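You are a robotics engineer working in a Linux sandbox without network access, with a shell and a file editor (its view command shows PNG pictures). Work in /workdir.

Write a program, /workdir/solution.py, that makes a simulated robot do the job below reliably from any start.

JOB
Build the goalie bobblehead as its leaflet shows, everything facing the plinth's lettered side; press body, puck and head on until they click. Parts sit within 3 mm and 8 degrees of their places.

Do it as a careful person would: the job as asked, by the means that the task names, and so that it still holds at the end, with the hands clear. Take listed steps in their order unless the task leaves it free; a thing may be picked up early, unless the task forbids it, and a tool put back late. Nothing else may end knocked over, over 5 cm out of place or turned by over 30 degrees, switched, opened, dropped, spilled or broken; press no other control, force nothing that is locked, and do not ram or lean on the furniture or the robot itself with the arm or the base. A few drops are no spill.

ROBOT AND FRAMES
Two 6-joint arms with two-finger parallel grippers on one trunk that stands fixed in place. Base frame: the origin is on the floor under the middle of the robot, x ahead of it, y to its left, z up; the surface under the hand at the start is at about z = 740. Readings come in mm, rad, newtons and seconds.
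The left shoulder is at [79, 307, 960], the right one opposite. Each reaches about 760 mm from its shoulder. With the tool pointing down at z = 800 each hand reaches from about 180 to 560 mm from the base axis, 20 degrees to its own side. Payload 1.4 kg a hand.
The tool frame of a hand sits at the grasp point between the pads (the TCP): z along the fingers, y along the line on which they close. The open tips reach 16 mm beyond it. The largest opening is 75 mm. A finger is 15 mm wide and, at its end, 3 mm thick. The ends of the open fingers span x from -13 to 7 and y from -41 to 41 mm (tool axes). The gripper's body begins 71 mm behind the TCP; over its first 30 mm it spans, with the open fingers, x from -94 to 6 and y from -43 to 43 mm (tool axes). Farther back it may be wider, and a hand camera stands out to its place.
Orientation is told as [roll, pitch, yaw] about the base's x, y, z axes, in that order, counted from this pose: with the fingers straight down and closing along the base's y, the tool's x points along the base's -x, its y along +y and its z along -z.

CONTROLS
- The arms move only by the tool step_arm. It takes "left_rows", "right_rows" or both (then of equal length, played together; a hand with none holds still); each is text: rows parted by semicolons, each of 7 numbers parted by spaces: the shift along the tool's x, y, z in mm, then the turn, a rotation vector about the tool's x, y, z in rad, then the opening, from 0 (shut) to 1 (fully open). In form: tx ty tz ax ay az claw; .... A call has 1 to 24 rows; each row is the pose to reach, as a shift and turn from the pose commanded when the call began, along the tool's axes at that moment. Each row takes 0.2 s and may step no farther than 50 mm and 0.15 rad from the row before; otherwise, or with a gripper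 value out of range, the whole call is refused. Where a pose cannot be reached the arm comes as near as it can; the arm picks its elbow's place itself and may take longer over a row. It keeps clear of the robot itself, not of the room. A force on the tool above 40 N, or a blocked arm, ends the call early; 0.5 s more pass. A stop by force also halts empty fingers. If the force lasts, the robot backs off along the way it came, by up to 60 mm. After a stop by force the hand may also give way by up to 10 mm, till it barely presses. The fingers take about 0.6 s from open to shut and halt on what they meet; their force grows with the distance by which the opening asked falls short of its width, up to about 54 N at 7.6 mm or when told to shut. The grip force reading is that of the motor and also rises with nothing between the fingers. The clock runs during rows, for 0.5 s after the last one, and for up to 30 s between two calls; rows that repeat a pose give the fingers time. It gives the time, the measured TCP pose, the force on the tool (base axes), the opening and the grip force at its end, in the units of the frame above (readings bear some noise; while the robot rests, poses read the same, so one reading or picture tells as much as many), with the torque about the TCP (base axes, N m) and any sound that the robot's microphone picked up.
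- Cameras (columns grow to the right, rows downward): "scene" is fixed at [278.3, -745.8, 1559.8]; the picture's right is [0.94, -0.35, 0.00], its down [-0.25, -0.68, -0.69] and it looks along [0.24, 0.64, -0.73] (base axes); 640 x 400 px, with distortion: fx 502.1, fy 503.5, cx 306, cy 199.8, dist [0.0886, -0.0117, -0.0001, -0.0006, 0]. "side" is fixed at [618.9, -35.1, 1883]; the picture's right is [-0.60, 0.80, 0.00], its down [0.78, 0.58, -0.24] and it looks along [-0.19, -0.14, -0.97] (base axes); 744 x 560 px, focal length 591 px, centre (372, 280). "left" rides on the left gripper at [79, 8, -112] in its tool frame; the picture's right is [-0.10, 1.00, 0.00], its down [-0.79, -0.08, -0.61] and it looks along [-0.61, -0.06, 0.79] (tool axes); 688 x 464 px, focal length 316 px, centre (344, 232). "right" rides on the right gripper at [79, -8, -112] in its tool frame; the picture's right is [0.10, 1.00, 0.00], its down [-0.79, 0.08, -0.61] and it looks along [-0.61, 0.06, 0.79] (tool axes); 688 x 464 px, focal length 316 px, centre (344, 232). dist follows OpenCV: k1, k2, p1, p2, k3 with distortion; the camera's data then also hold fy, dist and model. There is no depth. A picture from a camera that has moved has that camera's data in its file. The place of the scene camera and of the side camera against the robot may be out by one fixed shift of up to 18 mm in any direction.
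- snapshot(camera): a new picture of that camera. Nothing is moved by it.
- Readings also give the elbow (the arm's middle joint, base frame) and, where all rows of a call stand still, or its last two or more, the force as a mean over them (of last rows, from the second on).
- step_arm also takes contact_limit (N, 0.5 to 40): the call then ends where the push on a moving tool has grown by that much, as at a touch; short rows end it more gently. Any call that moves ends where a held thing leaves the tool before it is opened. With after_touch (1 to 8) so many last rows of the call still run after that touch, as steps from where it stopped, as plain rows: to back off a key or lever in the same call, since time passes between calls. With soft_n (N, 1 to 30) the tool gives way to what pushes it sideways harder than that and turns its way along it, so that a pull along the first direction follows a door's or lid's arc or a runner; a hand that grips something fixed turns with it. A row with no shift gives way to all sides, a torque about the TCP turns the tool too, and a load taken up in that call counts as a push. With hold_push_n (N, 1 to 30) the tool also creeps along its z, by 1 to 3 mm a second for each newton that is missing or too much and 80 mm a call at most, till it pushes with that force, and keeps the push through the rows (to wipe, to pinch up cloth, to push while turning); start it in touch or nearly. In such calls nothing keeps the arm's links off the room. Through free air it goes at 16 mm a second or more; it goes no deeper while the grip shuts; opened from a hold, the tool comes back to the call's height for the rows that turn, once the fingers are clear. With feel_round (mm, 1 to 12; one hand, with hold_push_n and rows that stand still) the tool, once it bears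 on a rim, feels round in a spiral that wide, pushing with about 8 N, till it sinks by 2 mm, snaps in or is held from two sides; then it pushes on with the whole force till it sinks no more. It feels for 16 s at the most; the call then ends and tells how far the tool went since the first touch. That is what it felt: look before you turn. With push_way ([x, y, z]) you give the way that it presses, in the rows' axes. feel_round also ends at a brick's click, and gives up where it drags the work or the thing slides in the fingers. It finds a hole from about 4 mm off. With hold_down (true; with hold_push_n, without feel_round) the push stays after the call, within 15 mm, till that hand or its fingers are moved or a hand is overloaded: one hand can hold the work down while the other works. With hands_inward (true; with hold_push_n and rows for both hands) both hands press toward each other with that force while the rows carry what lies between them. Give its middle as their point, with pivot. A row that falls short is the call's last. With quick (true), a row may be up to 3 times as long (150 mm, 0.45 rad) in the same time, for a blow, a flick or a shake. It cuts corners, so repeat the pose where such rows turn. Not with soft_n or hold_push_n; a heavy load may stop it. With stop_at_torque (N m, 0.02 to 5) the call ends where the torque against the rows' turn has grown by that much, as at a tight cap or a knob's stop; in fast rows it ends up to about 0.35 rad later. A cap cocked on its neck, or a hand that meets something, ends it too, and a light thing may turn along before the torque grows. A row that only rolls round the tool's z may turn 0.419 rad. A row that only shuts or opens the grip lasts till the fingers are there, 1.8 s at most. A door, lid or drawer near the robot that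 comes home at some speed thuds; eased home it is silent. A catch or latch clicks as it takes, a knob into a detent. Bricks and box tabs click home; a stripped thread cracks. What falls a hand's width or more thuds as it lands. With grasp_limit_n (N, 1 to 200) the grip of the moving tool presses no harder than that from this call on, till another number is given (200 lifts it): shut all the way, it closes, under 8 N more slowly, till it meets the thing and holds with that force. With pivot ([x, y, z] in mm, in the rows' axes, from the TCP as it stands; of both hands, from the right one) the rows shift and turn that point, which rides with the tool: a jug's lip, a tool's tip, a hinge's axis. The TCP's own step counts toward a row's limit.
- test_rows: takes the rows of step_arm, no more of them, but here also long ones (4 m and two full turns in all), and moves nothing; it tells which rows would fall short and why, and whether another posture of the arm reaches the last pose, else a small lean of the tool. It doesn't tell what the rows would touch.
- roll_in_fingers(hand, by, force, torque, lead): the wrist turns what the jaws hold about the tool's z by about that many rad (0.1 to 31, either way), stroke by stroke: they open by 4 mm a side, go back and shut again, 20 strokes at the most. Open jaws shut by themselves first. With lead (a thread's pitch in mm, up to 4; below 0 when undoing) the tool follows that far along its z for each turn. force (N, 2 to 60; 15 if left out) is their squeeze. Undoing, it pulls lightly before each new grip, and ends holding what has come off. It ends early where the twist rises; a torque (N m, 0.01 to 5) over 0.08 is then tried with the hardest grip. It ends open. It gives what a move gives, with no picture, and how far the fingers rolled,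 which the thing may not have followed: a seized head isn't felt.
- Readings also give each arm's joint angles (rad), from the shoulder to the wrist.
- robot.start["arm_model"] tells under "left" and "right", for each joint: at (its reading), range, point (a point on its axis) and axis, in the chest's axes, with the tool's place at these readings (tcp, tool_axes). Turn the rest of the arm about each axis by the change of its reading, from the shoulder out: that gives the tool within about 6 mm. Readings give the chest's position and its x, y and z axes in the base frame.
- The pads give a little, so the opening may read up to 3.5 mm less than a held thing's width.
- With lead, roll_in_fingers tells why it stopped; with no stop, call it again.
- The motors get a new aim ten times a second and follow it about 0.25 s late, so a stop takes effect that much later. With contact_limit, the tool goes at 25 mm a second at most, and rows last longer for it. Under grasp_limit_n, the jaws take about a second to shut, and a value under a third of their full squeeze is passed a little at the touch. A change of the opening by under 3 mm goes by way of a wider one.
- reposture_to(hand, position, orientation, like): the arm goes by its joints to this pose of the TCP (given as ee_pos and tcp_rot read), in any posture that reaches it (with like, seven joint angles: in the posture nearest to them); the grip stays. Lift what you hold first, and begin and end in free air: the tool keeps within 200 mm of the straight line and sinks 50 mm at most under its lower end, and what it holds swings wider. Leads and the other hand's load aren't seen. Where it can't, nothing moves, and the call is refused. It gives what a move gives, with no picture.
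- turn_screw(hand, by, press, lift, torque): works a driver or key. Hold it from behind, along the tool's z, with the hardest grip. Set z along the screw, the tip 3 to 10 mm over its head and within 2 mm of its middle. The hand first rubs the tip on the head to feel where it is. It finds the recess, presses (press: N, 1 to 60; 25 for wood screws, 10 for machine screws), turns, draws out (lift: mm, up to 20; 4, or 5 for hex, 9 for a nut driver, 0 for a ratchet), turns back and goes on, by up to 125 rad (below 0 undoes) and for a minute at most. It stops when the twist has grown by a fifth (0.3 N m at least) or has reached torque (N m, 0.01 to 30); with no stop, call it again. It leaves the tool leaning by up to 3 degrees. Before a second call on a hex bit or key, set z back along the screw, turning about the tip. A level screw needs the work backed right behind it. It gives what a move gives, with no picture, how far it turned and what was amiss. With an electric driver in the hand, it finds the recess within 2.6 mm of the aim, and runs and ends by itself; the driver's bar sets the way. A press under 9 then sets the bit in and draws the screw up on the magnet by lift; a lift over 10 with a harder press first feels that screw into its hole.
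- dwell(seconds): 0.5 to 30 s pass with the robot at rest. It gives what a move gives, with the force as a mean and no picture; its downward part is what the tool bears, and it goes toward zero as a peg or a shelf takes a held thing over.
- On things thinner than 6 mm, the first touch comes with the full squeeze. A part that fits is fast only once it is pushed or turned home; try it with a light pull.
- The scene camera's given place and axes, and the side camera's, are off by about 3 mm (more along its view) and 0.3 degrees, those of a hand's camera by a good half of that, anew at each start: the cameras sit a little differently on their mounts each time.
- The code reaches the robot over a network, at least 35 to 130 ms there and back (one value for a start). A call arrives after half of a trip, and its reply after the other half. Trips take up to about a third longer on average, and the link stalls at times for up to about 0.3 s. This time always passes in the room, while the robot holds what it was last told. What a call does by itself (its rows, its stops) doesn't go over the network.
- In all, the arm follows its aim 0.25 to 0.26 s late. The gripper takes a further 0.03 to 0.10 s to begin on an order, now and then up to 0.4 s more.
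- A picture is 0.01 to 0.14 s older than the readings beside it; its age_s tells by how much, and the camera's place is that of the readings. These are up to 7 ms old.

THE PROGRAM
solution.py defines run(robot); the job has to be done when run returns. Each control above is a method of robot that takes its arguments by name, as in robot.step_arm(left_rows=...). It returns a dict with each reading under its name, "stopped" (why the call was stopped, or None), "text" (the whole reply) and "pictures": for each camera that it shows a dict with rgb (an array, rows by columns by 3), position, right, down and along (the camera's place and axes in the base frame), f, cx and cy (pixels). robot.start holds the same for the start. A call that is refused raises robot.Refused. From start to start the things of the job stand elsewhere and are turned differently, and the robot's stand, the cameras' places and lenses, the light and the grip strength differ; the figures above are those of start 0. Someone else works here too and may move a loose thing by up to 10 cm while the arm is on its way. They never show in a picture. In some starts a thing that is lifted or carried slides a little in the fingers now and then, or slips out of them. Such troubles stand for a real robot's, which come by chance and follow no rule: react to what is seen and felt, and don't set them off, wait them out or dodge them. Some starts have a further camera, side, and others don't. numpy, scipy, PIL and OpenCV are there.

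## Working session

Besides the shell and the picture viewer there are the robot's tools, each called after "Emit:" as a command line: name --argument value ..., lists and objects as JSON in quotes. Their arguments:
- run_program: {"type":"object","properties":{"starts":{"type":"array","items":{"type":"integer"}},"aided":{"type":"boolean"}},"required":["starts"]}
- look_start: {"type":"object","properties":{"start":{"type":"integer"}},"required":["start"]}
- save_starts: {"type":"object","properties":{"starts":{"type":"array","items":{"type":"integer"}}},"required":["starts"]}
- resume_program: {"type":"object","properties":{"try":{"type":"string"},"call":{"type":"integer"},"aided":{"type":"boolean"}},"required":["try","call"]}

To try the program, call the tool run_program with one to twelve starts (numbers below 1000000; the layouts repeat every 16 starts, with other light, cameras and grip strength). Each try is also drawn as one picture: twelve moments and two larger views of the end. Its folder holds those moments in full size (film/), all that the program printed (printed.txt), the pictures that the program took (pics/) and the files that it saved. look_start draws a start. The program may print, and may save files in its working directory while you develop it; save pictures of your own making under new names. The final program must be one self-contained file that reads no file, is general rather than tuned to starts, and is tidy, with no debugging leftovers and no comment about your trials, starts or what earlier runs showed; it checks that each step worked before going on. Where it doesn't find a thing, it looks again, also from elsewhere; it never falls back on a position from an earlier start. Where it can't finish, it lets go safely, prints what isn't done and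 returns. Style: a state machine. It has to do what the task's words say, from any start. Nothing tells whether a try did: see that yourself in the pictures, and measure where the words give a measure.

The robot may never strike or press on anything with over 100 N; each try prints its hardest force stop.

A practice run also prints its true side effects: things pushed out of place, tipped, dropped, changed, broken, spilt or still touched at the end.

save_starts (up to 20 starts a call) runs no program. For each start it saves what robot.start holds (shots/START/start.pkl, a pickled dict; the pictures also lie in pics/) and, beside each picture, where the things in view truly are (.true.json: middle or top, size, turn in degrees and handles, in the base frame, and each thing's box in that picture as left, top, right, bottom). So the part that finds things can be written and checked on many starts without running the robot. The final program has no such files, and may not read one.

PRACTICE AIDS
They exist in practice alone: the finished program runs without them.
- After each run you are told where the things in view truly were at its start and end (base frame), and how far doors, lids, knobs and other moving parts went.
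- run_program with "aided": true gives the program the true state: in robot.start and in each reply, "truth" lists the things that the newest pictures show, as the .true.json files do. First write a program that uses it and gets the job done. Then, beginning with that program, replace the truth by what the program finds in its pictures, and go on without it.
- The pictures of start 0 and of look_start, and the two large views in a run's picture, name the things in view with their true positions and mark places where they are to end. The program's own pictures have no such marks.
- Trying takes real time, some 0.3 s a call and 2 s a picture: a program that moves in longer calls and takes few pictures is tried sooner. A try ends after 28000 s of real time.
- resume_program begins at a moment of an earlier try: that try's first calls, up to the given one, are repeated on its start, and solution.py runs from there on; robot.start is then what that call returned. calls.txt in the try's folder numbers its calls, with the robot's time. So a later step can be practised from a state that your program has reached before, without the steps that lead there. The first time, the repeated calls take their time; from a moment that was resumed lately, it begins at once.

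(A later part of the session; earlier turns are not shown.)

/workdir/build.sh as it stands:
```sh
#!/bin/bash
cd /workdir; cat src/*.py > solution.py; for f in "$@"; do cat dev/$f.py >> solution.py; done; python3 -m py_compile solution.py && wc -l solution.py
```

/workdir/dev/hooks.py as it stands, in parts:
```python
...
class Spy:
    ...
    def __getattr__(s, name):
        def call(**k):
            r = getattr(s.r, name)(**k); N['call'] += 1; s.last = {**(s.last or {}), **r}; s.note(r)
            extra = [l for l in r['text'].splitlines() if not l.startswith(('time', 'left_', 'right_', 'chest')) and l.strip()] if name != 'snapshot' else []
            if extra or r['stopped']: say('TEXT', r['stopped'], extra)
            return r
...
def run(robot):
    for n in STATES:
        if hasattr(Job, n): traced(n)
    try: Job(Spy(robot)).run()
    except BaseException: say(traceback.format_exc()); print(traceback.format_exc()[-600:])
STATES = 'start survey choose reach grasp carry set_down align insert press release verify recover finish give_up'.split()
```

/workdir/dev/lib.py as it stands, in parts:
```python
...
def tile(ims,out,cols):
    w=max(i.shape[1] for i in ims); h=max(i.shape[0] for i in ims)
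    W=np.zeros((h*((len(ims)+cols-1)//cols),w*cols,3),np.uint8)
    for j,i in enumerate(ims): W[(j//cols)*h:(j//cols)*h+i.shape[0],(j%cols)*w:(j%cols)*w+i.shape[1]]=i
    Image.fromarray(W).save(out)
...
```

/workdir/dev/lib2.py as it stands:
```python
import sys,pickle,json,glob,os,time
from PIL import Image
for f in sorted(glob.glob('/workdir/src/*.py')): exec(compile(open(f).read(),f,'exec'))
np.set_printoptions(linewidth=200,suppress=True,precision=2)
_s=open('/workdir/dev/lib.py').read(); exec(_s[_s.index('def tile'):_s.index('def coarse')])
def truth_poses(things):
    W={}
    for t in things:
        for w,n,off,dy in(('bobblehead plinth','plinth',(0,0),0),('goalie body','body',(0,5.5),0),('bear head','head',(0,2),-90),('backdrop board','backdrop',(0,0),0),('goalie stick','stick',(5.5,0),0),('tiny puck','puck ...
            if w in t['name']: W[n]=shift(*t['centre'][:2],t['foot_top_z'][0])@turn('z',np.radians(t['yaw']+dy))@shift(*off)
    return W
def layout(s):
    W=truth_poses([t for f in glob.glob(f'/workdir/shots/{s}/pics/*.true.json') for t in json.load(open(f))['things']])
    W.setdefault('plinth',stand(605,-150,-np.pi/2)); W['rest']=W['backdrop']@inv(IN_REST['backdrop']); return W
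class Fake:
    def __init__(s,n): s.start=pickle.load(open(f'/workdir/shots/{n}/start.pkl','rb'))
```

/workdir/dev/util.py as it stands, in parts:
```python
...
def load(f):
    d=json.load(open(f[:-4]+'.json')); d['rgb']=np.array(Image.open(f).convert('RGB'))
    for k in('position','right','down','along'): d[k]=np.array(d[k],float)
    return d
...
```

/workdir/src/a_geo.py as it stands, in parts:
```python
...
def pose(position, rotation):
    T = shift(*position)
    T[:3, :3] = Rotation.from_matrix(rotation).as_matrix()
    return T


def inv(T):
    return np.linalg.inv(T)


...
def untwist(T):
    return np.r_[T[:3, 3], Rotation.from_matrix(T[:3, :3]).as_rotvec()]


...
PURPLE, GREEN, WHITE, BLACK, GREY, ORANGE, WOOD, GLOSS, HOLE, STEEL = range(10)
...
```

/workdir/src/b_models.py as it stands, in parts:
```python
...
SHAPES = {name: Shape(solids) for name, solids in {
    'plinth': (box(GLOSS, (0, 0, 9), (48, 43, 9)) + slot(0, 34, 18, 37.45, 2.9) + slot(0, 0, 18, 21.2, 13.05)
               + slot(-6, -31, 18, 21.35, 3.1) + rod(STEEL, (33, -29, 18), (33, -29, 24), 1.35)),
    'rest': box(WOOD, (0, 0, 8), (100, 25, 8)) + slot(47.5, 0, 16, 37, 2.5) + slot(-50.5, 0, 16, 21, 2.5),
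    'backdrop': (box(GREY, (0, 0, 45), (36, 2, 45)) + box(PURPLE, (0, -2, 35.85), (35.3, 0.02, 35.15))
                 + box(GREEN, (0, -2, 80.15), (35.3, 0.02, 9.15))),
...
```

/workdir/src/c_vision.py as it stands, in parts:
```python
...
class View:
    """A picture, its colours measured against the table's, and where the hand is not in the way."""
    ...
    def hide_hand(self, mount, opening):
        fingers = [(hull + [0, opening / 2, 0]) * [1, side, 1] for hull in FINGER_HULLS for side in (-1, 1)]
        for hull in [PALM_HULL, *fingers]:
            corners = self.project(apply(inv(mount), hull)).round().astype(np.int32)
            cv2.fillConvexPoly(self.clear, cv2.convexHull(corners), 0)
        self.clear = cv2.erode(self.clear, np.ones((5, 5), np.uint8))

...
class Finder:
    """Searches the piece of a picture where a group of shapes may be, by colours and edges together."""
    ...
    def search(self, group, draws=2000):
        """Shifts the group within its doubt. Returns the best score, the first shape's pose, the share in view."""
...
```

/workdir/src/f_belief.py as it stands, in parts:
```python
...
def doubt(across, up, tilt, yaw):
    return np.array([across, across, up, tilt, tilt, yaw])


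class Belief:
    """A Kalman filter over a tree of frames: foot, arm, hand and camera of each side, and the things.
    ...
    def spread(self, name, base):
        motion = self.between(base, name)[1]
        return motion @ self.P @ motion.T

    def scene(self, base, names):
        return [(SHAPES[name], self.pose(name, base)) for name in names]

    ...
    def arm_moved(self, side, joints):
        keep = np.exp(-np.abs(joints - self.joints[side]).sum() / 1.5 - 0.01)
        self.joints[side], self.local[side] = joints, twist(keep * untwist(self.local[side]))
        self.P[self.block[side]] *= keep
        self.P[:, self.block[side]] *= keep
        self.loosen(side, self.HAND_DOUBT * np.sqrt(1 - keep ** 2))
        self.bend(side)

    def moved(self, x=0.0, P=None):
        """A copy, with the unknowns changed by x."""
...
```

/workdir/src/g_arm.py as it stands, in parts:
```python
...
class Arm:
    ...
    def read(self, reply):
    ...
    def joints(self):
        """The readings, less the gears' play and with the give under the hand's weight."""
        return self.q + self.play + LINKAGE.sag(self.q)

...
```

```bash
cd /workdir; d=$(ls -d runs/* | tail -1); cut -c1-260 $d/log.txt | head -80
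```

```text
[0] == start ['backdrop'] t=0
[1] TEXT None ["left joints allow a turn about the tool's z of: [2.269, -2.269]"]
[2] TEXT None ["left joints allow a turn about the tool's z of: [2.269, -2.269]"]
[4] TEXT None ["right joints allow a turn about the tool's z of: [2.269, -2.269]"]
[5] == survey ['backdrop'] t=10
[6] TEXT None ["left joints allow a turn about the tool's z of: [1.92, -1.92]"]
[8] TEXT None ["left joints allow a turn about the tool's z of: [1.92, -1.92]"]
[10] TEXT None ["left joints allow a turn about the tool's z of: [2.269, -2.269]"]
[12] TEXT None ["left joints allow a turn about the tool's z of: [2.269, -2.269]"]
[13] TEXT None ["right joints allow a turn about the tool's z of: [1.92, -1.92]"]
[15] TEXT None ["right joints allow a turn about the tool's z of: [2.269, -2.269]"]
[17] TEXT None ["right joints allow a turn about the tool's z of: [2.269, -2.269]"]
[19] TEXT None ["right joints allow a turn about the tool's z of: [2.269, -2.269]"]
[20] TEXT None ["left joints allow a turn about the tool's z of: [2.094, -2.094]"]
[21] TEXT None ["left joints allow a turn about the tool's z of: [2.094, -2.094]"]
[22] Traceback (most recent call last):
  File "solution.py", line 1347, in run
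    try: Job(Spy(robot)).run()
         ~~~~~~~~~~~~~~~~~~~^^
  File "solution.py", line 1154, in run
    state = state()
  File "solution.py", line 1342, in g
    return f(self, *a)
  File "solution.py", line 1171, in survey
    self.inspect('plinth')
    ~~~~~~~~~~~~^^^^^^^^^^
  File "solution.py", line 1188, in inspect
    self.look(self.arms[side], name)
    ~~~~~~~~~^^^^^^^^^^^^^^^^^^^^^^^
  File "solution.py", line 1317, in look
    pickle.dump((b0, view.rgb.astype(np.uint8), view.tint, arm.side, arm.width, names), open('look%03d.pkl' % N['look'], 'wb')) if PICKLES else 0
    ~~~~~~~~~~~^^^^^^^^^^^^^^^^^^^^^^^^^^^^^^^^^^^^^^^^^^^^^^^^^^^^^^^^^^^^^^^^^^^^^^^^^^^^^^^^^^^^^^^^^^^^^^^^^^^^^^^^^^^^^^^^
_pickle.PicklingError: Can't pickle <class '<run_path>.Belief'>: import of module '<run_path>' failed
```

```bash
cd /workdir; python3 - <<'E'
s=open('dev/hooks.py').read()
s=s.replace("pickle.dump((b0, view","pickle.dump((vars(b0), view").replace("and l.strip()]","and l.strip() and 'joints allow' not in l]")
s=s.replace("print(traceback.format_exc()[-600:])","print(traceback.format_exc()[-150:])")
open('dev/hooks.py','w').write(s)
E
cat > log.sh <<'E'
#!/bin/bash
# log.sh [run-glob] : the log of the newest (or given) run
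cd /workdir; d=$(ls -d runs/${1:-*}* | tail -1); echo $d; grep -v '^ *[~^]*$' $d/log.txt | sed 's/  */ /g; s/\[ /[/g; s/ \]/]/g' | cut -c1-${2:-230}
E
cat > dev/looks.py <<'E'
import sys,glob,cv2,numpy as np
d=sorted(glob.glob('/workdir/runs/%s*'%sys.argv[1]))[-1]; ns=[]
for a in sys.argv[2:]:
    lo,*hi=map(int,a.split('-')); ns+=range(lo,(hi or [lo])[0]+1)
ims=[i for i in(cv2.imread(d+'/look%03d.jpg'%n) for n in ns) if i is not None]; n=len(ims); cols=min(n,3 if n<=6 else 4 if n<=12 else 6); s=480 if n<=6 else 380 if n<=12 else 270
W=np.zeros((s*((n+cols-1)//cols),s*cols,3),np.uint8)
for j,i in enumerate(ims): W[j//cols*s:j//cols*s+s,j%cols*s:j%cols*s+s]=cv2.resize(i,(s,s),interpolation=cv2.INTER_AREA)
cv2.imwrite('/tmp/looks.png',W)
E
chmod +x log.sh; ./build.sh hooks x3
```

```text
1373 solution.py
```

Emit:
run_program --starts '[5]' --aided true

```text
start 5: the program ran to its end; ended at 381 s after 246 calls; force stops 0; side effects: none; picture: runs/011_start5/film.png
truly, at the start (base frame, mm): backdrop board middle [409.0, -460.0, 791.0], turned -73.0 degrees; goalie stick middle [379.0, -361.0, 787.0], turned -73.0 degrees; goalie body middle [497.0, 14.0, 786.0], turned -103.0 degrees; tiny puck middle [384.0, -273.0, 745.0], turned 56.0 degrees; polar bear head middle [537.0, -275.0, 772.0], turned -30.0 degrees; neck spring middle [502.0, 13.0, 855.0], turned to -0.0 degrees (shut 0.0, open 10.0); slotted rest middle [395.0, -414.0, 748.0], turned -73.0 degrees; bobblehead plinth middle [505.0, -150.0, 752.0], turned -90.0 degrees; yellow button cap middle [480.0, 170.0, 749.0], turned -90.0 degrees; small cherry jar middle [-35.0, -522.0, 773.0], turned 180.0 degrees; battery cover middle [560.0, 150.0, 758.0], turned -90.0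 degrees; blue battery middle [480.0, 238.0, 765.0], turned -90.0 degrees
truly, at the end (base frame, mm): backdrop board middle [539.0, -151.0, 791.0], turned -91.0 degrees; goalie stick middle [474.0, -138.0, 789.0], turned -91.0 degrees; goalie body middle [499.0, -150.0, 798.0], turned -90.0 degrees; tiny puck middle [475.0, -183.0, 763.0], turned 30.0 degrees; polar bear head middle [441.0, -296.0, 772.0], turned -31.0 degrees; neck spring middle [505.0, -150.0, 866.0], turned to -0.0 degrees (shut 0.0, open 10.0); bobblehead plinth middle [505.0, -150.0, 752.0], turned -91.0 degrees; slotted rest middle [394.0, -414.0, 748.0], turned -73.0 degrees; goalie bobblehead leaflet middle [725.0, -92.0, 873.0], turned -83.0 degrees; thumb nut middle [480.0, 300.0, 747.0], turned -90.0 degrees; goal light base middle [520.0, 487.0, 769.0], turned -90.0 degrees; blue battery middle [480.0, 238.0, 765.0], turned -90.0 degrees; battery cover middle [560.0, 150.0, 758.0], turned -90.0 degrees; thumb nut middle [545.0, 300.0, 747.0], turned -90.0 degrees
truly, parts that move: neck spring turns from 0 (shut) to 10 (open) degrees: -0 at the start, -0 to 0.1 on the way, -0 at the end
ile "solution.py", line 1082, in look
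    raise Trouble(f'the {name} is not seen where it was')
<run_path>.Trouble: the head is not seen where it was
```

```bash
cd /workdir; ./log.sh | head -90
```

```text
runs/011_start5
[0] == start ['backdrop'] t=0
[5] == survey ['backdrop'] t=10
[22] look 1 ('plinth',) [0.78, 0.75] {'plinth': 0.77} [-30.2 -3.3 -26.1 -3. 4. 0.6]
[22] == choose ['backdrop'] t=43
[26] look 2 ('backdrop',) [0.79, 0.82] {'rest': 0.87, 'backdrop': 0.55, 'stick': 0.77} [1.6 -7. 2.7 -0. -0.6 -0.5]
[27] == reach ['backdrop'] t=58 right final=True z52 p0.40 [540.67 -150.77]
[30] look 3 ('backdrop',) [0.59, 0.59] {'rest': 0.88, 'backdrop': 0.85, 'stick': 0.84} [2.2 -0.8 -0.6 0.3 -0.5 0.1]
[32] look 4 ('backdrop',) [0.58, 0.56] {'rest': 0.86, 'backdrop': 0.83, 'stick': 0.68} [-0.3 -0.4 0.1 0.2 -0. 0.]
[39] steer True 7 [1.9 1.4 1.6 -0.1 0.1 0.] -> [-0.6 -0.1 1. 0.4 -0.4 0.7]
[41] look 5 ('backdrop',) [0.54, 0.54] {'rest': 0.83, 'backdrop': 0.58, 'stick': 0.76} [-0.5 -0.4 0. -0.2 -0.2 -0.2]
[42] steer True 1 [-1.9 1. 0.8 0.2 0.4 0.3] -> [-1.2 0.1 0.6 0.5 0.7 0.1]
[42] == grasp ['backdrop'] t=80 w=74.7
[45] look 6 ('backdrop',) [0.87, 0.93] {'backdrop': 0.64} [-0.2 -1.9 1.4 -2.8 0.9 0.2]
[45] == carry ['backdrop'] t=83 w=71.2
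[46] == align ['backdrop'] t=89 w=71.2
[47] look 7 ('backdrop', 'plinth') [0.85, 0.74, 0.74, 0.72] {'backdrop': 0.65, 'plinth': 0.83} [0.1 0.1 -0.1 -0.3 -0.1 0.1] [-6.2 1.9 -0.2 0.1 0.4 0.1]
[49] look 8 ('backdrop', 'plinth') [0.91, 0.9, 0.62, 0.55] {'backdrop': 0.66, 'plinth': 0.63} [0. 0.1 -0.1 -0.2 -0. 0.1] [0.3 0.1 -0.1 0. 0.1 0.2]
[63] steer False 14 [0.4 -1.4 -6.5 -0. 0. 0.] -> [0.2 -0.6 -0.6 0.4 0.2 -0.2]
[64] look 9 ('backdrop', 'plinth') [0.81, 0.89, 0.68, 0.57] {'backdrop': 0.75, 'plinth': 0.82} [-0.3 4. 1. 4.4 -0.2 0.1] [-0.4 -0.9 0.4 -0. 0. 0.]
[78] steer False 14 [0.1 -5.5 -0.8 -4. 0.4 -0.3] -> [-0.1 0.5 -0.7 0. 0.3 -0.1]
[79] look 10 ('backdrop', 'plinth') [0.83, 0.83, 0.65, 0.78] {'backdrop': 0.79, 'plinth': 0.85} [0. 0. -0. -0. 0. 0.1] [0.6 -5.5 0.4 0.1 0.1 0.2]
[93] steer False 14 [0.4 -5.1 -0.3 0.1 0.3 0.] -> [0.1 -0. 0.8 1.1 0.2 0.8]
[94] look 11 ('backdrop', 'plinth') [0.8, 0.71, 0.72, 0.73] {'backdrop': 0.78, 'plinth': 0.91} [-0. -0. 0. 0. 0. 0.] [-0.2 -0.4 -0.4 0. 0.2 -0.1]
[108] steer False 14 [0.1 -0.5 0.4 1.1 0.3 0.6] -> [0.1 0.1 -0.4 1.4 0.4 0.1]
[108] == insert ['backdrop'] t=162 w=71.2
[108] hover miss [-0.1 -0.1 4.4 -1.4 -0.4 -0.1] F [-1.3 -0.7 0.3] M [0.01, -0.01, -0.06] lead [-1. 3. -3. 4. -1. -18.] w 71.2
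[109] down miss [-0.9 2.3 -2.1 0.1 0. -0.] F [5.3 3.1 1.5] M [0.03, 0.03, 0.02] lead [-4. -27. 29. -22. -4. -7.] w 71.2
[110] down2 miss [-1.2 2.2 -5.5 0.4 0.2 0.] F [0.1 0.8 6.9] M [-0.07, 0.08, 0.01] lead [3. 35. 33. -31. -9. 8.] w 71.2
[111] press 3 tau [0. 1.4 0.8 0.2 -0. 0.] miss [-1.1 1.8 -5.4 0.3 0.1 0.] F [-0.7 0.3 2.3] M [-0.05, -0.06, -0.04] lead [3. 19. 12. 6. -3. 0.] w 71.2
[112] press 6 tau [0. 2.9 1.7 0.3 -0.1 0.] miss [-0.9 1.4 -5.8 0.2 0.1 0.] F [0. 0. 3.9] M [0.0, -0.07, -0.02] lead [-0. 35. 19. 22. -2. 2.] w 71.2
[113] press 10 tau [0. 4.8 2.8 0.5 -0.1 0.] miss [-0.8 1.1 -6.9 0.2 0.1 0.] F [0.4 0.5 7.7] M [0.0, -0.06, 0.01] lead [1. 57. 34. 35. -6. -1.] w 71.2
[114] press 15 tau [0. 7.2 4.2 0.8 -0.1 0.] miss [-0.9 0.3 -9.1 -0.1 0.1 0.1] F [-1.3 -0.8 12.1] M [-0.01, -0.08, 0.06] lead [-1. 85. 52. 52. -7. 0.] w 71.2
[115] press 20 tau [0.1 9.6 5.6 1.1 -0.2 0.] miss [-1.4 -0.2 -12.9 -0.2 0.2 0.1] F [-0.1 -1.5 19.5] M [0.34, -0.15, 0.07] lead [1. 113. 67. 75. -9. 0.] w 71.2
[116] press 25 tau [0.1 12. 7. 1.3 -0.2 0.] miss [-0.4 -3.2 -16.4 -0.7 0.1 0.1] F [-1.2 -0.9 24.4] M [0.31, -0.13, 0.06] lead [1. 147. 80. 85. -14. -2.] w 71.2
[117] [('backdrop board', [545.0, -150.0, 791.0], [746.0, 836.0], -91.0, 9), ('goalie stick', [379.0, -361.0, 787.0], [747.0, 827.0], -73.0, 0), ('goalie body', [497.0, 14.0, 786.0], [740.0, 833.0], -103.0, 0), ('tiny puck', [384.
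[118] relaxed miss [-1.8 1.8 -10.1 0.2 0.3 0.1] F [-2.6 -1.5 6.3] M [0.15, -0.08, 0.02] lead [0. 12. 9. 1. -4. -0.] w 71.2
[119] look 12 ('backdrop', 'plinth') [0.68, 0.79, 0.6, 0.54] {'backdrop': 0.68, 'plinth': 0.66} [2. 1. -0.2 0.5 -3.8 -8.8] [-1.2 -0.4 -0.6 -0.1 0.1 0.]
[119] seen miss [1.4 3.1 -9.7 0.8 -3.6 -8.7] F [-2.6 -1.5 6.3] M [0.15, -0.08, 0.02] lead [0. 12. 9. 1. -4. -0.] w 71.2
[122] look 13 ('backdrop',) [0.7, 0.73] {'plinth': 0.86, 'backdrop': 0.48} [0.8 -2.5 0.3 -1.8 0.9 1.3]
[122] end [1.2 0.5 -0. -1.1 -2.7 -7.2]
[122] == choose ['body'] t=183 w=75.0
[126] look 14 ('body',) [0.49, 0.49] {'body': 0.7} [-3.8 -0.3 1.1 -0.2 0.5 0.7]
[127] == reach ['body'] t=201 right final=True z70 p0.55 [501.96 -150.34]
[131] look 15 ('body',) [0.51, 0.53] {'body': 0.75} [1. -3.4 0.6 -0.1 0.2 -0.1]
[133] look 16 ('body',) [0.55, 0.54] {'body': 0.73} [-0.2 -0.5 -0.1 0. 0.1 -0.]
[134] steer True 1 [-2.1 0. -0.3 -0.4 -0.2 0.5] -> [-0.1 -0.9 -0.7 -0.2 0.3 0.2]
[136] look 17 ('body',) [0.55, 0.55] {'body': 0.75} [0.4 0.1 0.3 -0. 0. 0.]
[138] steer True 2 [0.3 -1.6 1.6 -0.1 0.2 -0.3] -> [-0.5 0.6 1. -0.5 0.2 0.4]
[138] == grasp ['body'] t=219 w=75.0
[141] look 18 ('body',) [0.57, 0.55] {'body': 0.71} [0.1 0.1 0.3 -0.1 0.3 -0.2]
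[141] == carry ['body'] t=223 w=58.3
[142] == align ['body'] t=227 w=58.3
[143] look 19 ('body', 'plinth') [0.54, 0.56, 0.66, 0.68] {'body': 0.71, 'plinth': 0.88, 'backdrop': 0.52} [0. -0. -0. -0. -0. -0.] [-0.4 -0.4 0.2 0.1 0.1 -0.]
[145] look 20 ('body', 'plinth') [0.53, 0.56, 0.66, 0.63] {'body': 0.7, 'plinth': 0.74, 'backdrop': 0.62} [-0. 0. -0. -0. 0. 0.] [-0.1 0.2 -0.7 -0. 0.1 -0.1]
[147] steer True 2 [-0.4 4.7 -0.8 0.9 0.3 0.] -> [0.4 -0.4 -2. -0.1 0.1 0.2]
[148] look 21 ('body', 'plinth') [0.55, 0.57, 0.67, 0.68] {'body': 0.7, 'plinth': 0.84, 'backdrop': 0.58} [0. 0. -0. 0. -0. 0.] [0. 0.1 0. -0. 0. -0.]
[148] == insert ['body'] t=233 w=58.3
[148] hover miss [-0.4 0.3 5.9 0.2 -0.2 -0.1] F [-0.1 0.5 -0.9] M [0.02, 0.03, 0.0] lead [-4. -10. 2. -25. 1. -19.] w 58.3
[149] down miss [-0.5 -0.4 -2.9 0.2 -0.1 -0.1] F [0.6 0.5 1.3] M [-0.05, 0.01, -0.07] lead [-7. 21. 15. -22. -13. -18.] w 58.3
[150] down2 miss [-0.9 -0.2 -5.3 0.1 -0.1 0.2] F [-0.9 0.4 3.] M [-0.04, 0.07, -0.06] lead [-4. 25. 18. -29. -12. -16.] w 58.3
[151] press 3 tau [0. 1.3 0.9 0.3 -0.1 0.] miss [-0.7 -0.4 -5.2 0. -0.1 0.2] F [-0.3 -1. 3.2] M [0.01, -0.02, 0.01] lead [-2. 17. 13. 13. -7. -2.] w 58.3
[152] press 6 tau [0. 2.7 1.8 0.5 -0.1 0.] miss [-0.5 -1.1 -6.1 -0.1 -0.1 0.2] F [-0.4 -0.4 4.4] M [0.01, -0.06, -0.01] lead [-1. 32. 21. 35. -6. -1.] w 58.3
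[153] TEXT None ['heard: snap']
[153] press 10 tau [0. 4.5 3. 0.9 -0.2 0.] miss [-0.5 -1.5 -7.7 -0.2 -0.1 0.2] F [1.4 0.1 8.9] M [0.07, 0.14, 0.02] lead [-0. 53. 36. 59. -12. 1.] w 58.3
[154] press 15 tau [0.1 6.7 4.5 1.3 -0.3 0.] miss [-0.9 -2.4 -9.1 -0.4 -0. 0.3] F [-0.3 0. 14.4] M [0.0, 0.11, 0.08] lead [-0. 82. 54. 86. -17. 1.] w 58.3
[155] press 20 tau [0.1 8.9 5.9 1.8 -0.4 0.] miss [-0.5 -3.9 -10.9 -0.7 -0.1 0.3] F [-1.1 -0.3 19.7] M [-0.01, 0.13, 0.06] lead [1. 107. 76. 107. -26. -0.] w 58.3
[156] press 25 tau [0.2 11.1 7.4 2.2 -0.5 0.] miss [0.5 -8. -14.9 -1.4 -0.3 0.3] F [-1.5 -1.4 25.9] M [0.06, 0.09, 0.05] lead [1. 135. 87. 137. -32. 1.] w 58.3
[157] [('backdrop board', [539.0, -150.0, 791.0], [746.0, 836.0], -91.0, 0), ('goalie stick', [379.0, -361.0, 787.0], [747.0, 827.0], -73.0, 0), ('goalie body', [499.0, -150.0, 798.0], [751.0, 844.0], -90.0, 0), ('tiny puck', [384
[158] relaxed miss [-0.7 -1.2 -7.7 -0.1 -0.1 0.2] F [-1.6 -0.4 4.7] M [-0.05, -0.06, -0.01] lead [5. 14. 6. 8. -9. 1.] w 58.3
[159] look 22 ('body', 'plinth') [0.49, 0.52, 0.61, 0.61] {'body': 0.7, 'plinth': 0.63, 'backdrop': 0.72} [-0. -0. 0. -0. 0. 0.] [-0.6 -0.1 -1.5 -0.1 0.1 -0.]
[159] seen miss [-0.1 -1.2 -6.2 0. -0.2 0.2] F [-1.6 -0.4 4.7] M [-0.05, -0.06, -0.01] lead [5. 14. 6. 8. -9. 1.] w 58.3
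[162] look 23 ('body',) [0.57, 0.55] {'plinth': 0.94, 'backdrop': 0.57, 'body': 0.75} [0.4 0.8 1.2 -0.3 0. -0.1]
[162] end [0. -0.9 0.3 -0.4 -0.2 0.2]
[162] == choose ['stick'] t=254 w=75.2
[164] look 24 ('stick',) [0.5, 0.5] {'rest': 0.84, 'stick': 0.78} [0.3 -0.7 -0.8 -0.3 -0.2 -0.1]
[165] == reach ['stick'] t=262 right final=True z77 p0.44 [472.11 -144.2]
[168] look 25 ('stick',) [0.48, 0.48] {'rest': 0.77, 'stick': 0.87} [0.3 -0.4 -0.3 -0.1 -0.2 -0.2]
[170] look 26 ('stick',) [0.49, 0.48] {'rest': 0.74, 'stick': 0.8} [-0.1 -0.2 -0.3 -0.1 -0.1 -0.]
[170] steer True 0 [0.5 0.7 0. 0.3 0.4 -0.1] -> [0.5 0.7 0. 0.3 0.4 -0.1]
[172] look 27 ('stick',) [0.47, 0.49] {'rest': 0.73, 'stick': 0.72} [0.3 -0. 0.1 -0. -0.1 -0.]
[172] steer True 0 [-1.9 -0.2 0.5 0.1 -0. -0.2] -> [-1.9 -0.2 0.5 0.1 -0. -0.2]
[172] == grasp ['stick'] t=272 w=24.0
[175] look 28 ('stick',) [0.74, 0.75] {'stick': 0.65} [-0.2 0.4 -0.1 0. 0.4 0.4]
[175] == carry ['stick'] t=277 w=4.7
[176] == align ['stick'] t=281 w=4.7
[177] look 29 ('stick', 'plinth') [0.66, 0.67, 0.66, 0.67] {'stick': 0.67, 'plinth': 0.85, 'backdrop': 0.62, 'body': 0.76} [0.1 -0. 0.1 -0.1 -0.2 -0.] [-0.8 0.4 -0.7 0.1 0.2 -0.3]
[179] look 30 ('stick', 'plinth') [0.63, 0.64, 0.62, 0.63] {'stick': 0.73, 'plinth': 0.85, 'backdrop': 0.63, 'body': 0.82} [0. -0.1 0.1 -0.1 -0.1 0.] [-0.4 -0.2 -0.2 -0. 0. -0.]
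[184] steer True 5 [0.5 -0.3 -6.3 -0. 0.1 -0.5] -> [0.4 -0. 2.4 0.3 0.3 -0.3]
[185] look 31 ('stick', 'plinth') [0.62, 0.63, 0.61, 0.63] {'stick': 0.74, 'plinth': 0.83, 'backdrop': 0.66, 'body': 0.7} [0. -0.1 0.1 -0.1 -0.1 -0.] [-0.1 0.1 0.4 0. 0. -0.]
```

```bash
cd /workdir; ./log.sh | tail -n +91 | grep -v "^\[.*\] look\|^ \|Traceback" | cut -c1-200 | head -50; python3 dev/looks.py 011 7-13 19 22 23 29 32
```

```text
[185] == insert ['stick'] t=291 w=4.7
[185] hover miss [-0.2 -0.1 1.2 -0.4 -0.4 0.2] F [-0.2 -1.2 -0.2] M [0.08, 0.02, 0.01] lead [0. 4. -4. -2. 7. -7.] w 4.7
[186] down miss [0.1 0.2 -2.8 -0.1 -0.3 0.1] F [3.5 3. 0.] M [-0.08, 0.01, 0.05] lead [-3. -21. 20. -16. -6. 15.] w 4.7
[187] down2 miss [0.1 0.1 -7.6 0.2 -0.1 0.1] F [0.7 0. 2.] M [-0.08, -0.01, 0.02] lead [3. 28. 13. -9. -7. 14.] w 4.7
[188] press 3 tau [0. 1.2 0.7 0. -0.2 0.1] miss [0.1 0. -7.7 0.2 -0.1 0.1] F [0.5 0.3 2.] M [-0.07, 0.01, 0.04] lead [1. 16. 9. 3. -12. 5.] w 4.7
[189] press 6 tau [0. 2.5 1.4 0.1 -0.4 0.1] miss [0.2 -0.2 -9. 0.1 -0.1 0.1] F [-0.2 -0.5 1.1] M [-0.04, -0.04, 0.04] lead [-0. 27. 19. 7. -23. 6.] w 4.7
[190] press 10 tau [0.1 4.2 2.4 0.1 -0.6 0.2] miss [-0.7 -0.5 -11. -0. 0.1 0.1] F [-0.7 -1.3 7.6] M [-0.16, 0.02, -0.01] lead [0. 49. 27. 15. -36. 11.] w 4.7
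[191] press 15 tau [0.1 6.2 3.6 0.2 -1. 0.3] miss [-1.2 -1.2 -12.4 -0.2 0.2 0.2] F [-0.1 -0.5 14.3] M [-0.25, 0.04, -0.01] lead [1. 76. 44. 16. -57. 18.] w 4.7
[192] press 20 tau [0.2 8.3 4.8 0.3 -1.3 0.4] miss [-1.6 -1.6 -13.4 -0.3 0.3 0.2] F [-0.1 -0.1 18.7] M [-0.32, 0.09, 0.0] lead [1. 102. 60. 20. -78. 22.] w 4.7
[193] press 25 tau [0.3 10.4 6. 0.4 -1.6 0.5] miss [-2. -2.7 -14.8 -0.4 0.3 0.2] F [-1.1 -0.2 23.5] M [-0.32, 0.09, 0.02] lead [1. 128. 73. 24. -101. 26.] w 4.7
[194] [('backdrop board', [539.0, -150.0, 791.0], [746.0, 836.0], -91.0, 0), ('goalie stick', [473.0, -137.0, 789.0], [749.0, 829.0], -91.0, 1), ('goalie body', [499.0, -150.0, 798.0], [751.0, 844.0],
[195] relaxed miss [-1. -0.4 -10.8 0.1 0. 0.1] F [-1.1 -0.9 4.] M [0.0, 0.06, -0.03] lead [3. 10. 4. -4. -11. 3.] w 4.7
[196] seen miss [-0. 0.8 -9.4 0.2 -0.2 0.1] F [-1.1 -0.9 4.] M [0.0, 0.06, -0.03] lead [3. 10. 4. -4. -11. 3.] w 4.7
[199] end [1.1 -1.4 -4.5 0.6 -0.8 -0.2]
[199] == choose ['puck'] t=312 w=23.7
[202] == reach ['puck'] t=319 right final=True z18 p0.70 [474.23 -183.09]
[209] steer True 1 [-4. -1.1 0.2 0.3 -0.1 -0.5] -> [-1.1 0.6 -0.6 0.1 0.8 0.]
[218] steer True 7 [1. 4.3 0.7 -0.5 0.6 -0.] -> [0.6 0.9 -0.6 -0. -0.2 0.1]
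[218] == grasp ['puck'] t=342 w=31.9
[221] == carry ['puck'] t=346 w=16.7
[222] == align ['puck'] t=349 w=16.7
[229] steer True 4 [1.8 0.3 -4.9 0.3 -0.3 -0.3] -> [-0.3 -0.2 -0.2 0.4 -0. 0.4]
[230] == insert ['puck'] t=357 w=16.7
[230] hover miss [0.4 0. 4.1 -0.5 0.1 -0.4] F [-0.4 0.2 0.7] M [0.03, 0.09, -0.06] lead [1. 0. -1. -22. -2. -13.] w 16.7
[231] down miss [-0.7 1.6 -1.8 0.5 0.1 0.] F [0.5 0.1 1.5] M [-0.02, 0.08, -0.08] lead [1. 20. 13. -13. -10. -15.] w 16.7
[232] down2 miss [-0.1 1.8 -5.5 0.5 -0. 0.] F [0.2 -0.3 3.5] M [0.03, 0.08, -0.05] lead [-3. 24. 13. -11. 12. -14.] w 16.7
[233] press 3 tau [0. 1.2 0.8 0.4 0.1 -0.] miss [-0.2 1.6 -5.5 0.4 -0. 0.] F [1.6 -0.3 2.9] M [0.03, 0.0, -0.02] lead [-0. 16. 11. 20. 6. -1.] w 16.7
[234] TEXT None ['heard: snap']
[234] press 6 tau [0. 2.4 1.6 0.7 0.1 -0.] miss [-0.7 0.5 -6.9 0.2 0.1 0.] F [1.8 0.4 2.7] M [-0.03, 0.03, -0.04] lead [0. 28. 17. 48. 8. -1.] w 16.7
[235] press 10 tau [0. 4.1 2.6 1.2 0.2 -0.] miss [-0.8 0. -7.9 0.1 0.1 0.] F [1.6 -0.2 8.] M [-0.06, 0.11, -0.02] lead [0. 48. 32. 79. 10. -1.] w 16.7
[236] press 15 tau [0. 6.1 4. 1.9 0.3 -0.] miss [-1. -0.6 -9.3 0.3 0.1 -0.] F [-0.7 -0.5 17.3] M [-0.1, 0.21, -0.02] lead [-2. 73. 43. 127. 15. -2.] w 16.7
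[237] press 20 tau [0. 8.1 5.2 2.5 0.4 -0.] miss [-1.7 -3. -11.9 0.1 0.2 -0.1] F [-2.4 -1.1 23.3] M [-0.06, 0.24, 0.0] lead [-1. 98. 55. 165. 24. -1.] w 16.7
[238] press 25 tau [0.1 10.1 6.5 3.1 0.4 -0.] miss [-3.7 -6.5 -16.3 -0.1 0.3 -0.1] F [-2.6 -2.2 26.] M [-0.1, 0.22, 0.01] lead [-2. 119. 67. 209. 25. -3.] w 16.7
[239] [('backdrop board', [539.0, -151.0, 791.0], [746.0, 836.0], -91.0, 0), ('goalie stick', [474.0, -138.0, 789.0], [749.0, 829.0], -91.0, 0), ('goalie body', [499.0, -150.0, 798.0], [751.0, 844.0],
[240] relaxed miss [-1.8 0.9 -7.9 1.5 -0.2 0.1] F [-3. -1.7 7.3] M [-0.05, 0.14, 0.02] lead [3. 17. 8. 8. 4. 5.] w 16.7
[241] seen miss [-0.8 1.5 -6.4 1.5 -0. 0.1] F [-3. -1.7 7.3] M [-0.05, 0.14, 0.02] lead [3. 17. 8. 8. 4. 5.] w 16.7
[244] end [-1.6 1.4 -0.4 0.6 0.5 30.3]
[244] == choose ['head'] t=378 w=31.6
<run_path>.Trouble: the head is not seen where it was
```

View /tmp/looks.png

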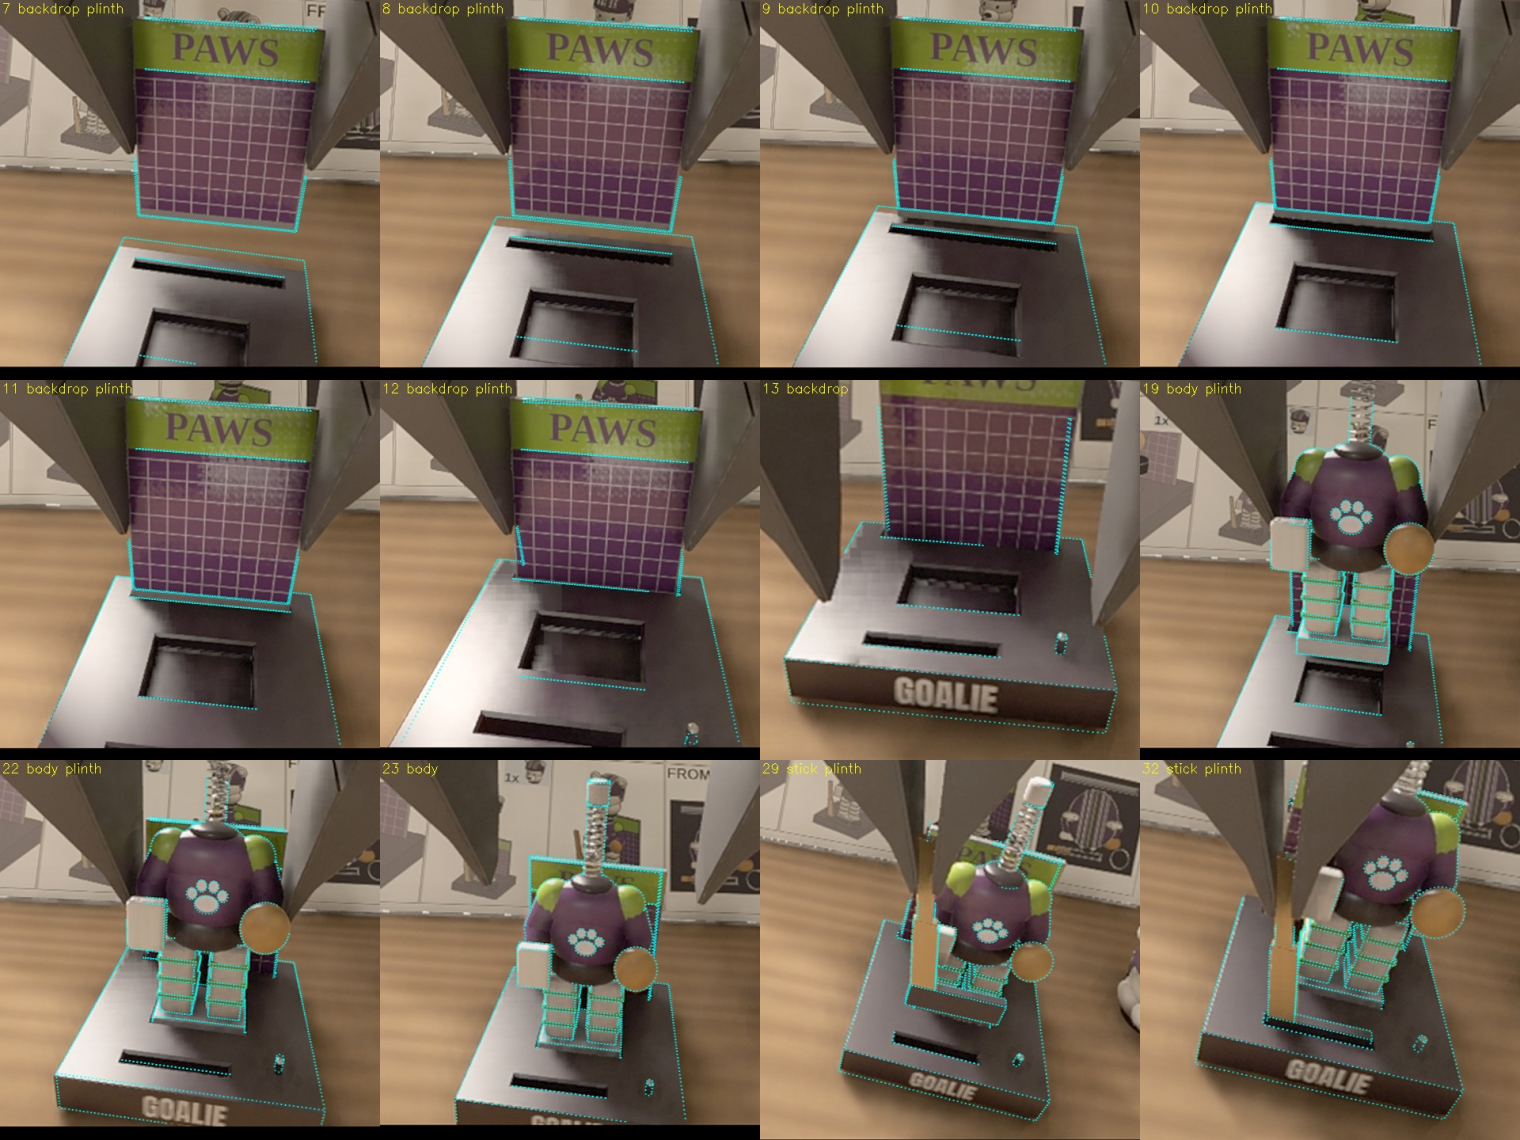

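```bash
cd /workdir; cat >> dev/lib2.py <<'E'
def load_look(run,n):
    d=sorted(glob.glob('/workdir/runs/%s*'%run))[-1]; v,rgb,tint,side,w,names=pickle.load(open(d+'/look%03d.pkl'%n,'rb'))
    b=Belief.__new__(Belief); b.__dict__.update(v); view=View(dict(rgb=rgb,f=316.1,cx=344,cy=232),tint); view.hide_hand(b.local[side+' camera'],w); return b,view,side,names
E
cat > /tmp/t.py <<'E'
exec(open('/workdir/dev/lib2.py').read())
ims=[]
b11=load_look('011',12)[0]
for n in(7,8,9,10):
    b,v,side,names=load_look('011',n); cam=side+' camera'
    print(n,np.sqrt(np.diag(b.spread('plinth',cam)))*[1,1,1,57,57,57])
    good=b11.moved(); good.arm_moved(side,b.joints[side]); Tg=good.pose('plinth',cam); print(' good-prior',untwist(inv(b.pose('plinth',cam))@Tg)*[1,1,1,57,57,57])
    others=b.scene(cam,['backdrop'])
    for T,sp in((b.pose('plinth',cam),b.spread('plinth',cam)),(b.pose('plinth',cam),np.diag(doubt(8,3,.01,.03)**2)),(Tg,np.diag(doubt(1,1,.005,.005)**2))):
        g=[(SHAPES['plinth'],T)]; F=Finder(v,g,sp,others); sc,T2,sh=F.search(g); print('   ',round(sc,2),round(sh,2),untwist(inv(Tg)@T2)*[1,1,1,57,57,57])
    if n==7:
        ims+=[F.view.rgb.astype(np.uint8)]+[np.dstack([(127*(F.cues[3][...,k]+1)).clip(0,255).astype(np.uint8)]*3) for k in(GLOSS,HOLE,10)]
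        ims=[cv2.resize(i[::-1,::-1],(380,380)) for i in ims]
tile(ims,'/tmp/a.png',4)
E
python3 /tmp/t.py
```

```text
7 [5.09 4.76 3.23 0.48 0.55 1.53]
 good-prior [-5.43 -4.61  0.08  0.13  0.69  0.32]
    0.37 0.5 [ 0.03  4.75  2.68  0.26 -0.09  0.56]
    0.37 0.5 [ 0.31  6.38  0.79  0.43 -0.81 -0.6 ]
    0.35 0.45 [-0.12 -0.71 -0.77 -0.37 -0.1   0.16]
8 [0.58 0.63 0.66 0.37 0.43 0.42]
 good-prior [ 0.78 -6.51  0.31  0.06  0.28  0.26]
    0.33 0.53 [-0.77  8.01  1.25 -0.03 -0.55 -0.15]
    0.42 0.75 [-0.7  22.72 -0.72 -0.47 -0.14 -0.06]
    0.36 0.47 [-0.55  0.17 -1.09 -0.12 -0.06 -0.21]
9 [0.63 0.66 0.64 0.32 0.39 0.34]
 good-prior [ 0.46 -6.56  0.4   0.03  0.16  0.09]
    0.36 0.53 [-0.4   6.33 -0.55 -0.13  0.15  0.12]
    0.42 0.72 [-1.03 18.97 -2.29 -1.17 -0.28  0.96]
    0.36 0.5 [-0.67  0.58  0.36  0.09 -0.14  0.08]
10 [0.89 0.91 0.87 0.31 0.38 0.34]
 good-prior [ 0.68 -5.79  0.02  0.07  0.18  0.06]
    0.37 0.58 [ 0.56  6.64  1.01  0.2  -0.47 -0.19]
    0.39 0.52 [-0.73  1.02 -2.26 -0.84 -0.29  0.16]
    0.4 0.53 [-0.02  0.02 -0.35  0.    0.16  0.18]
```

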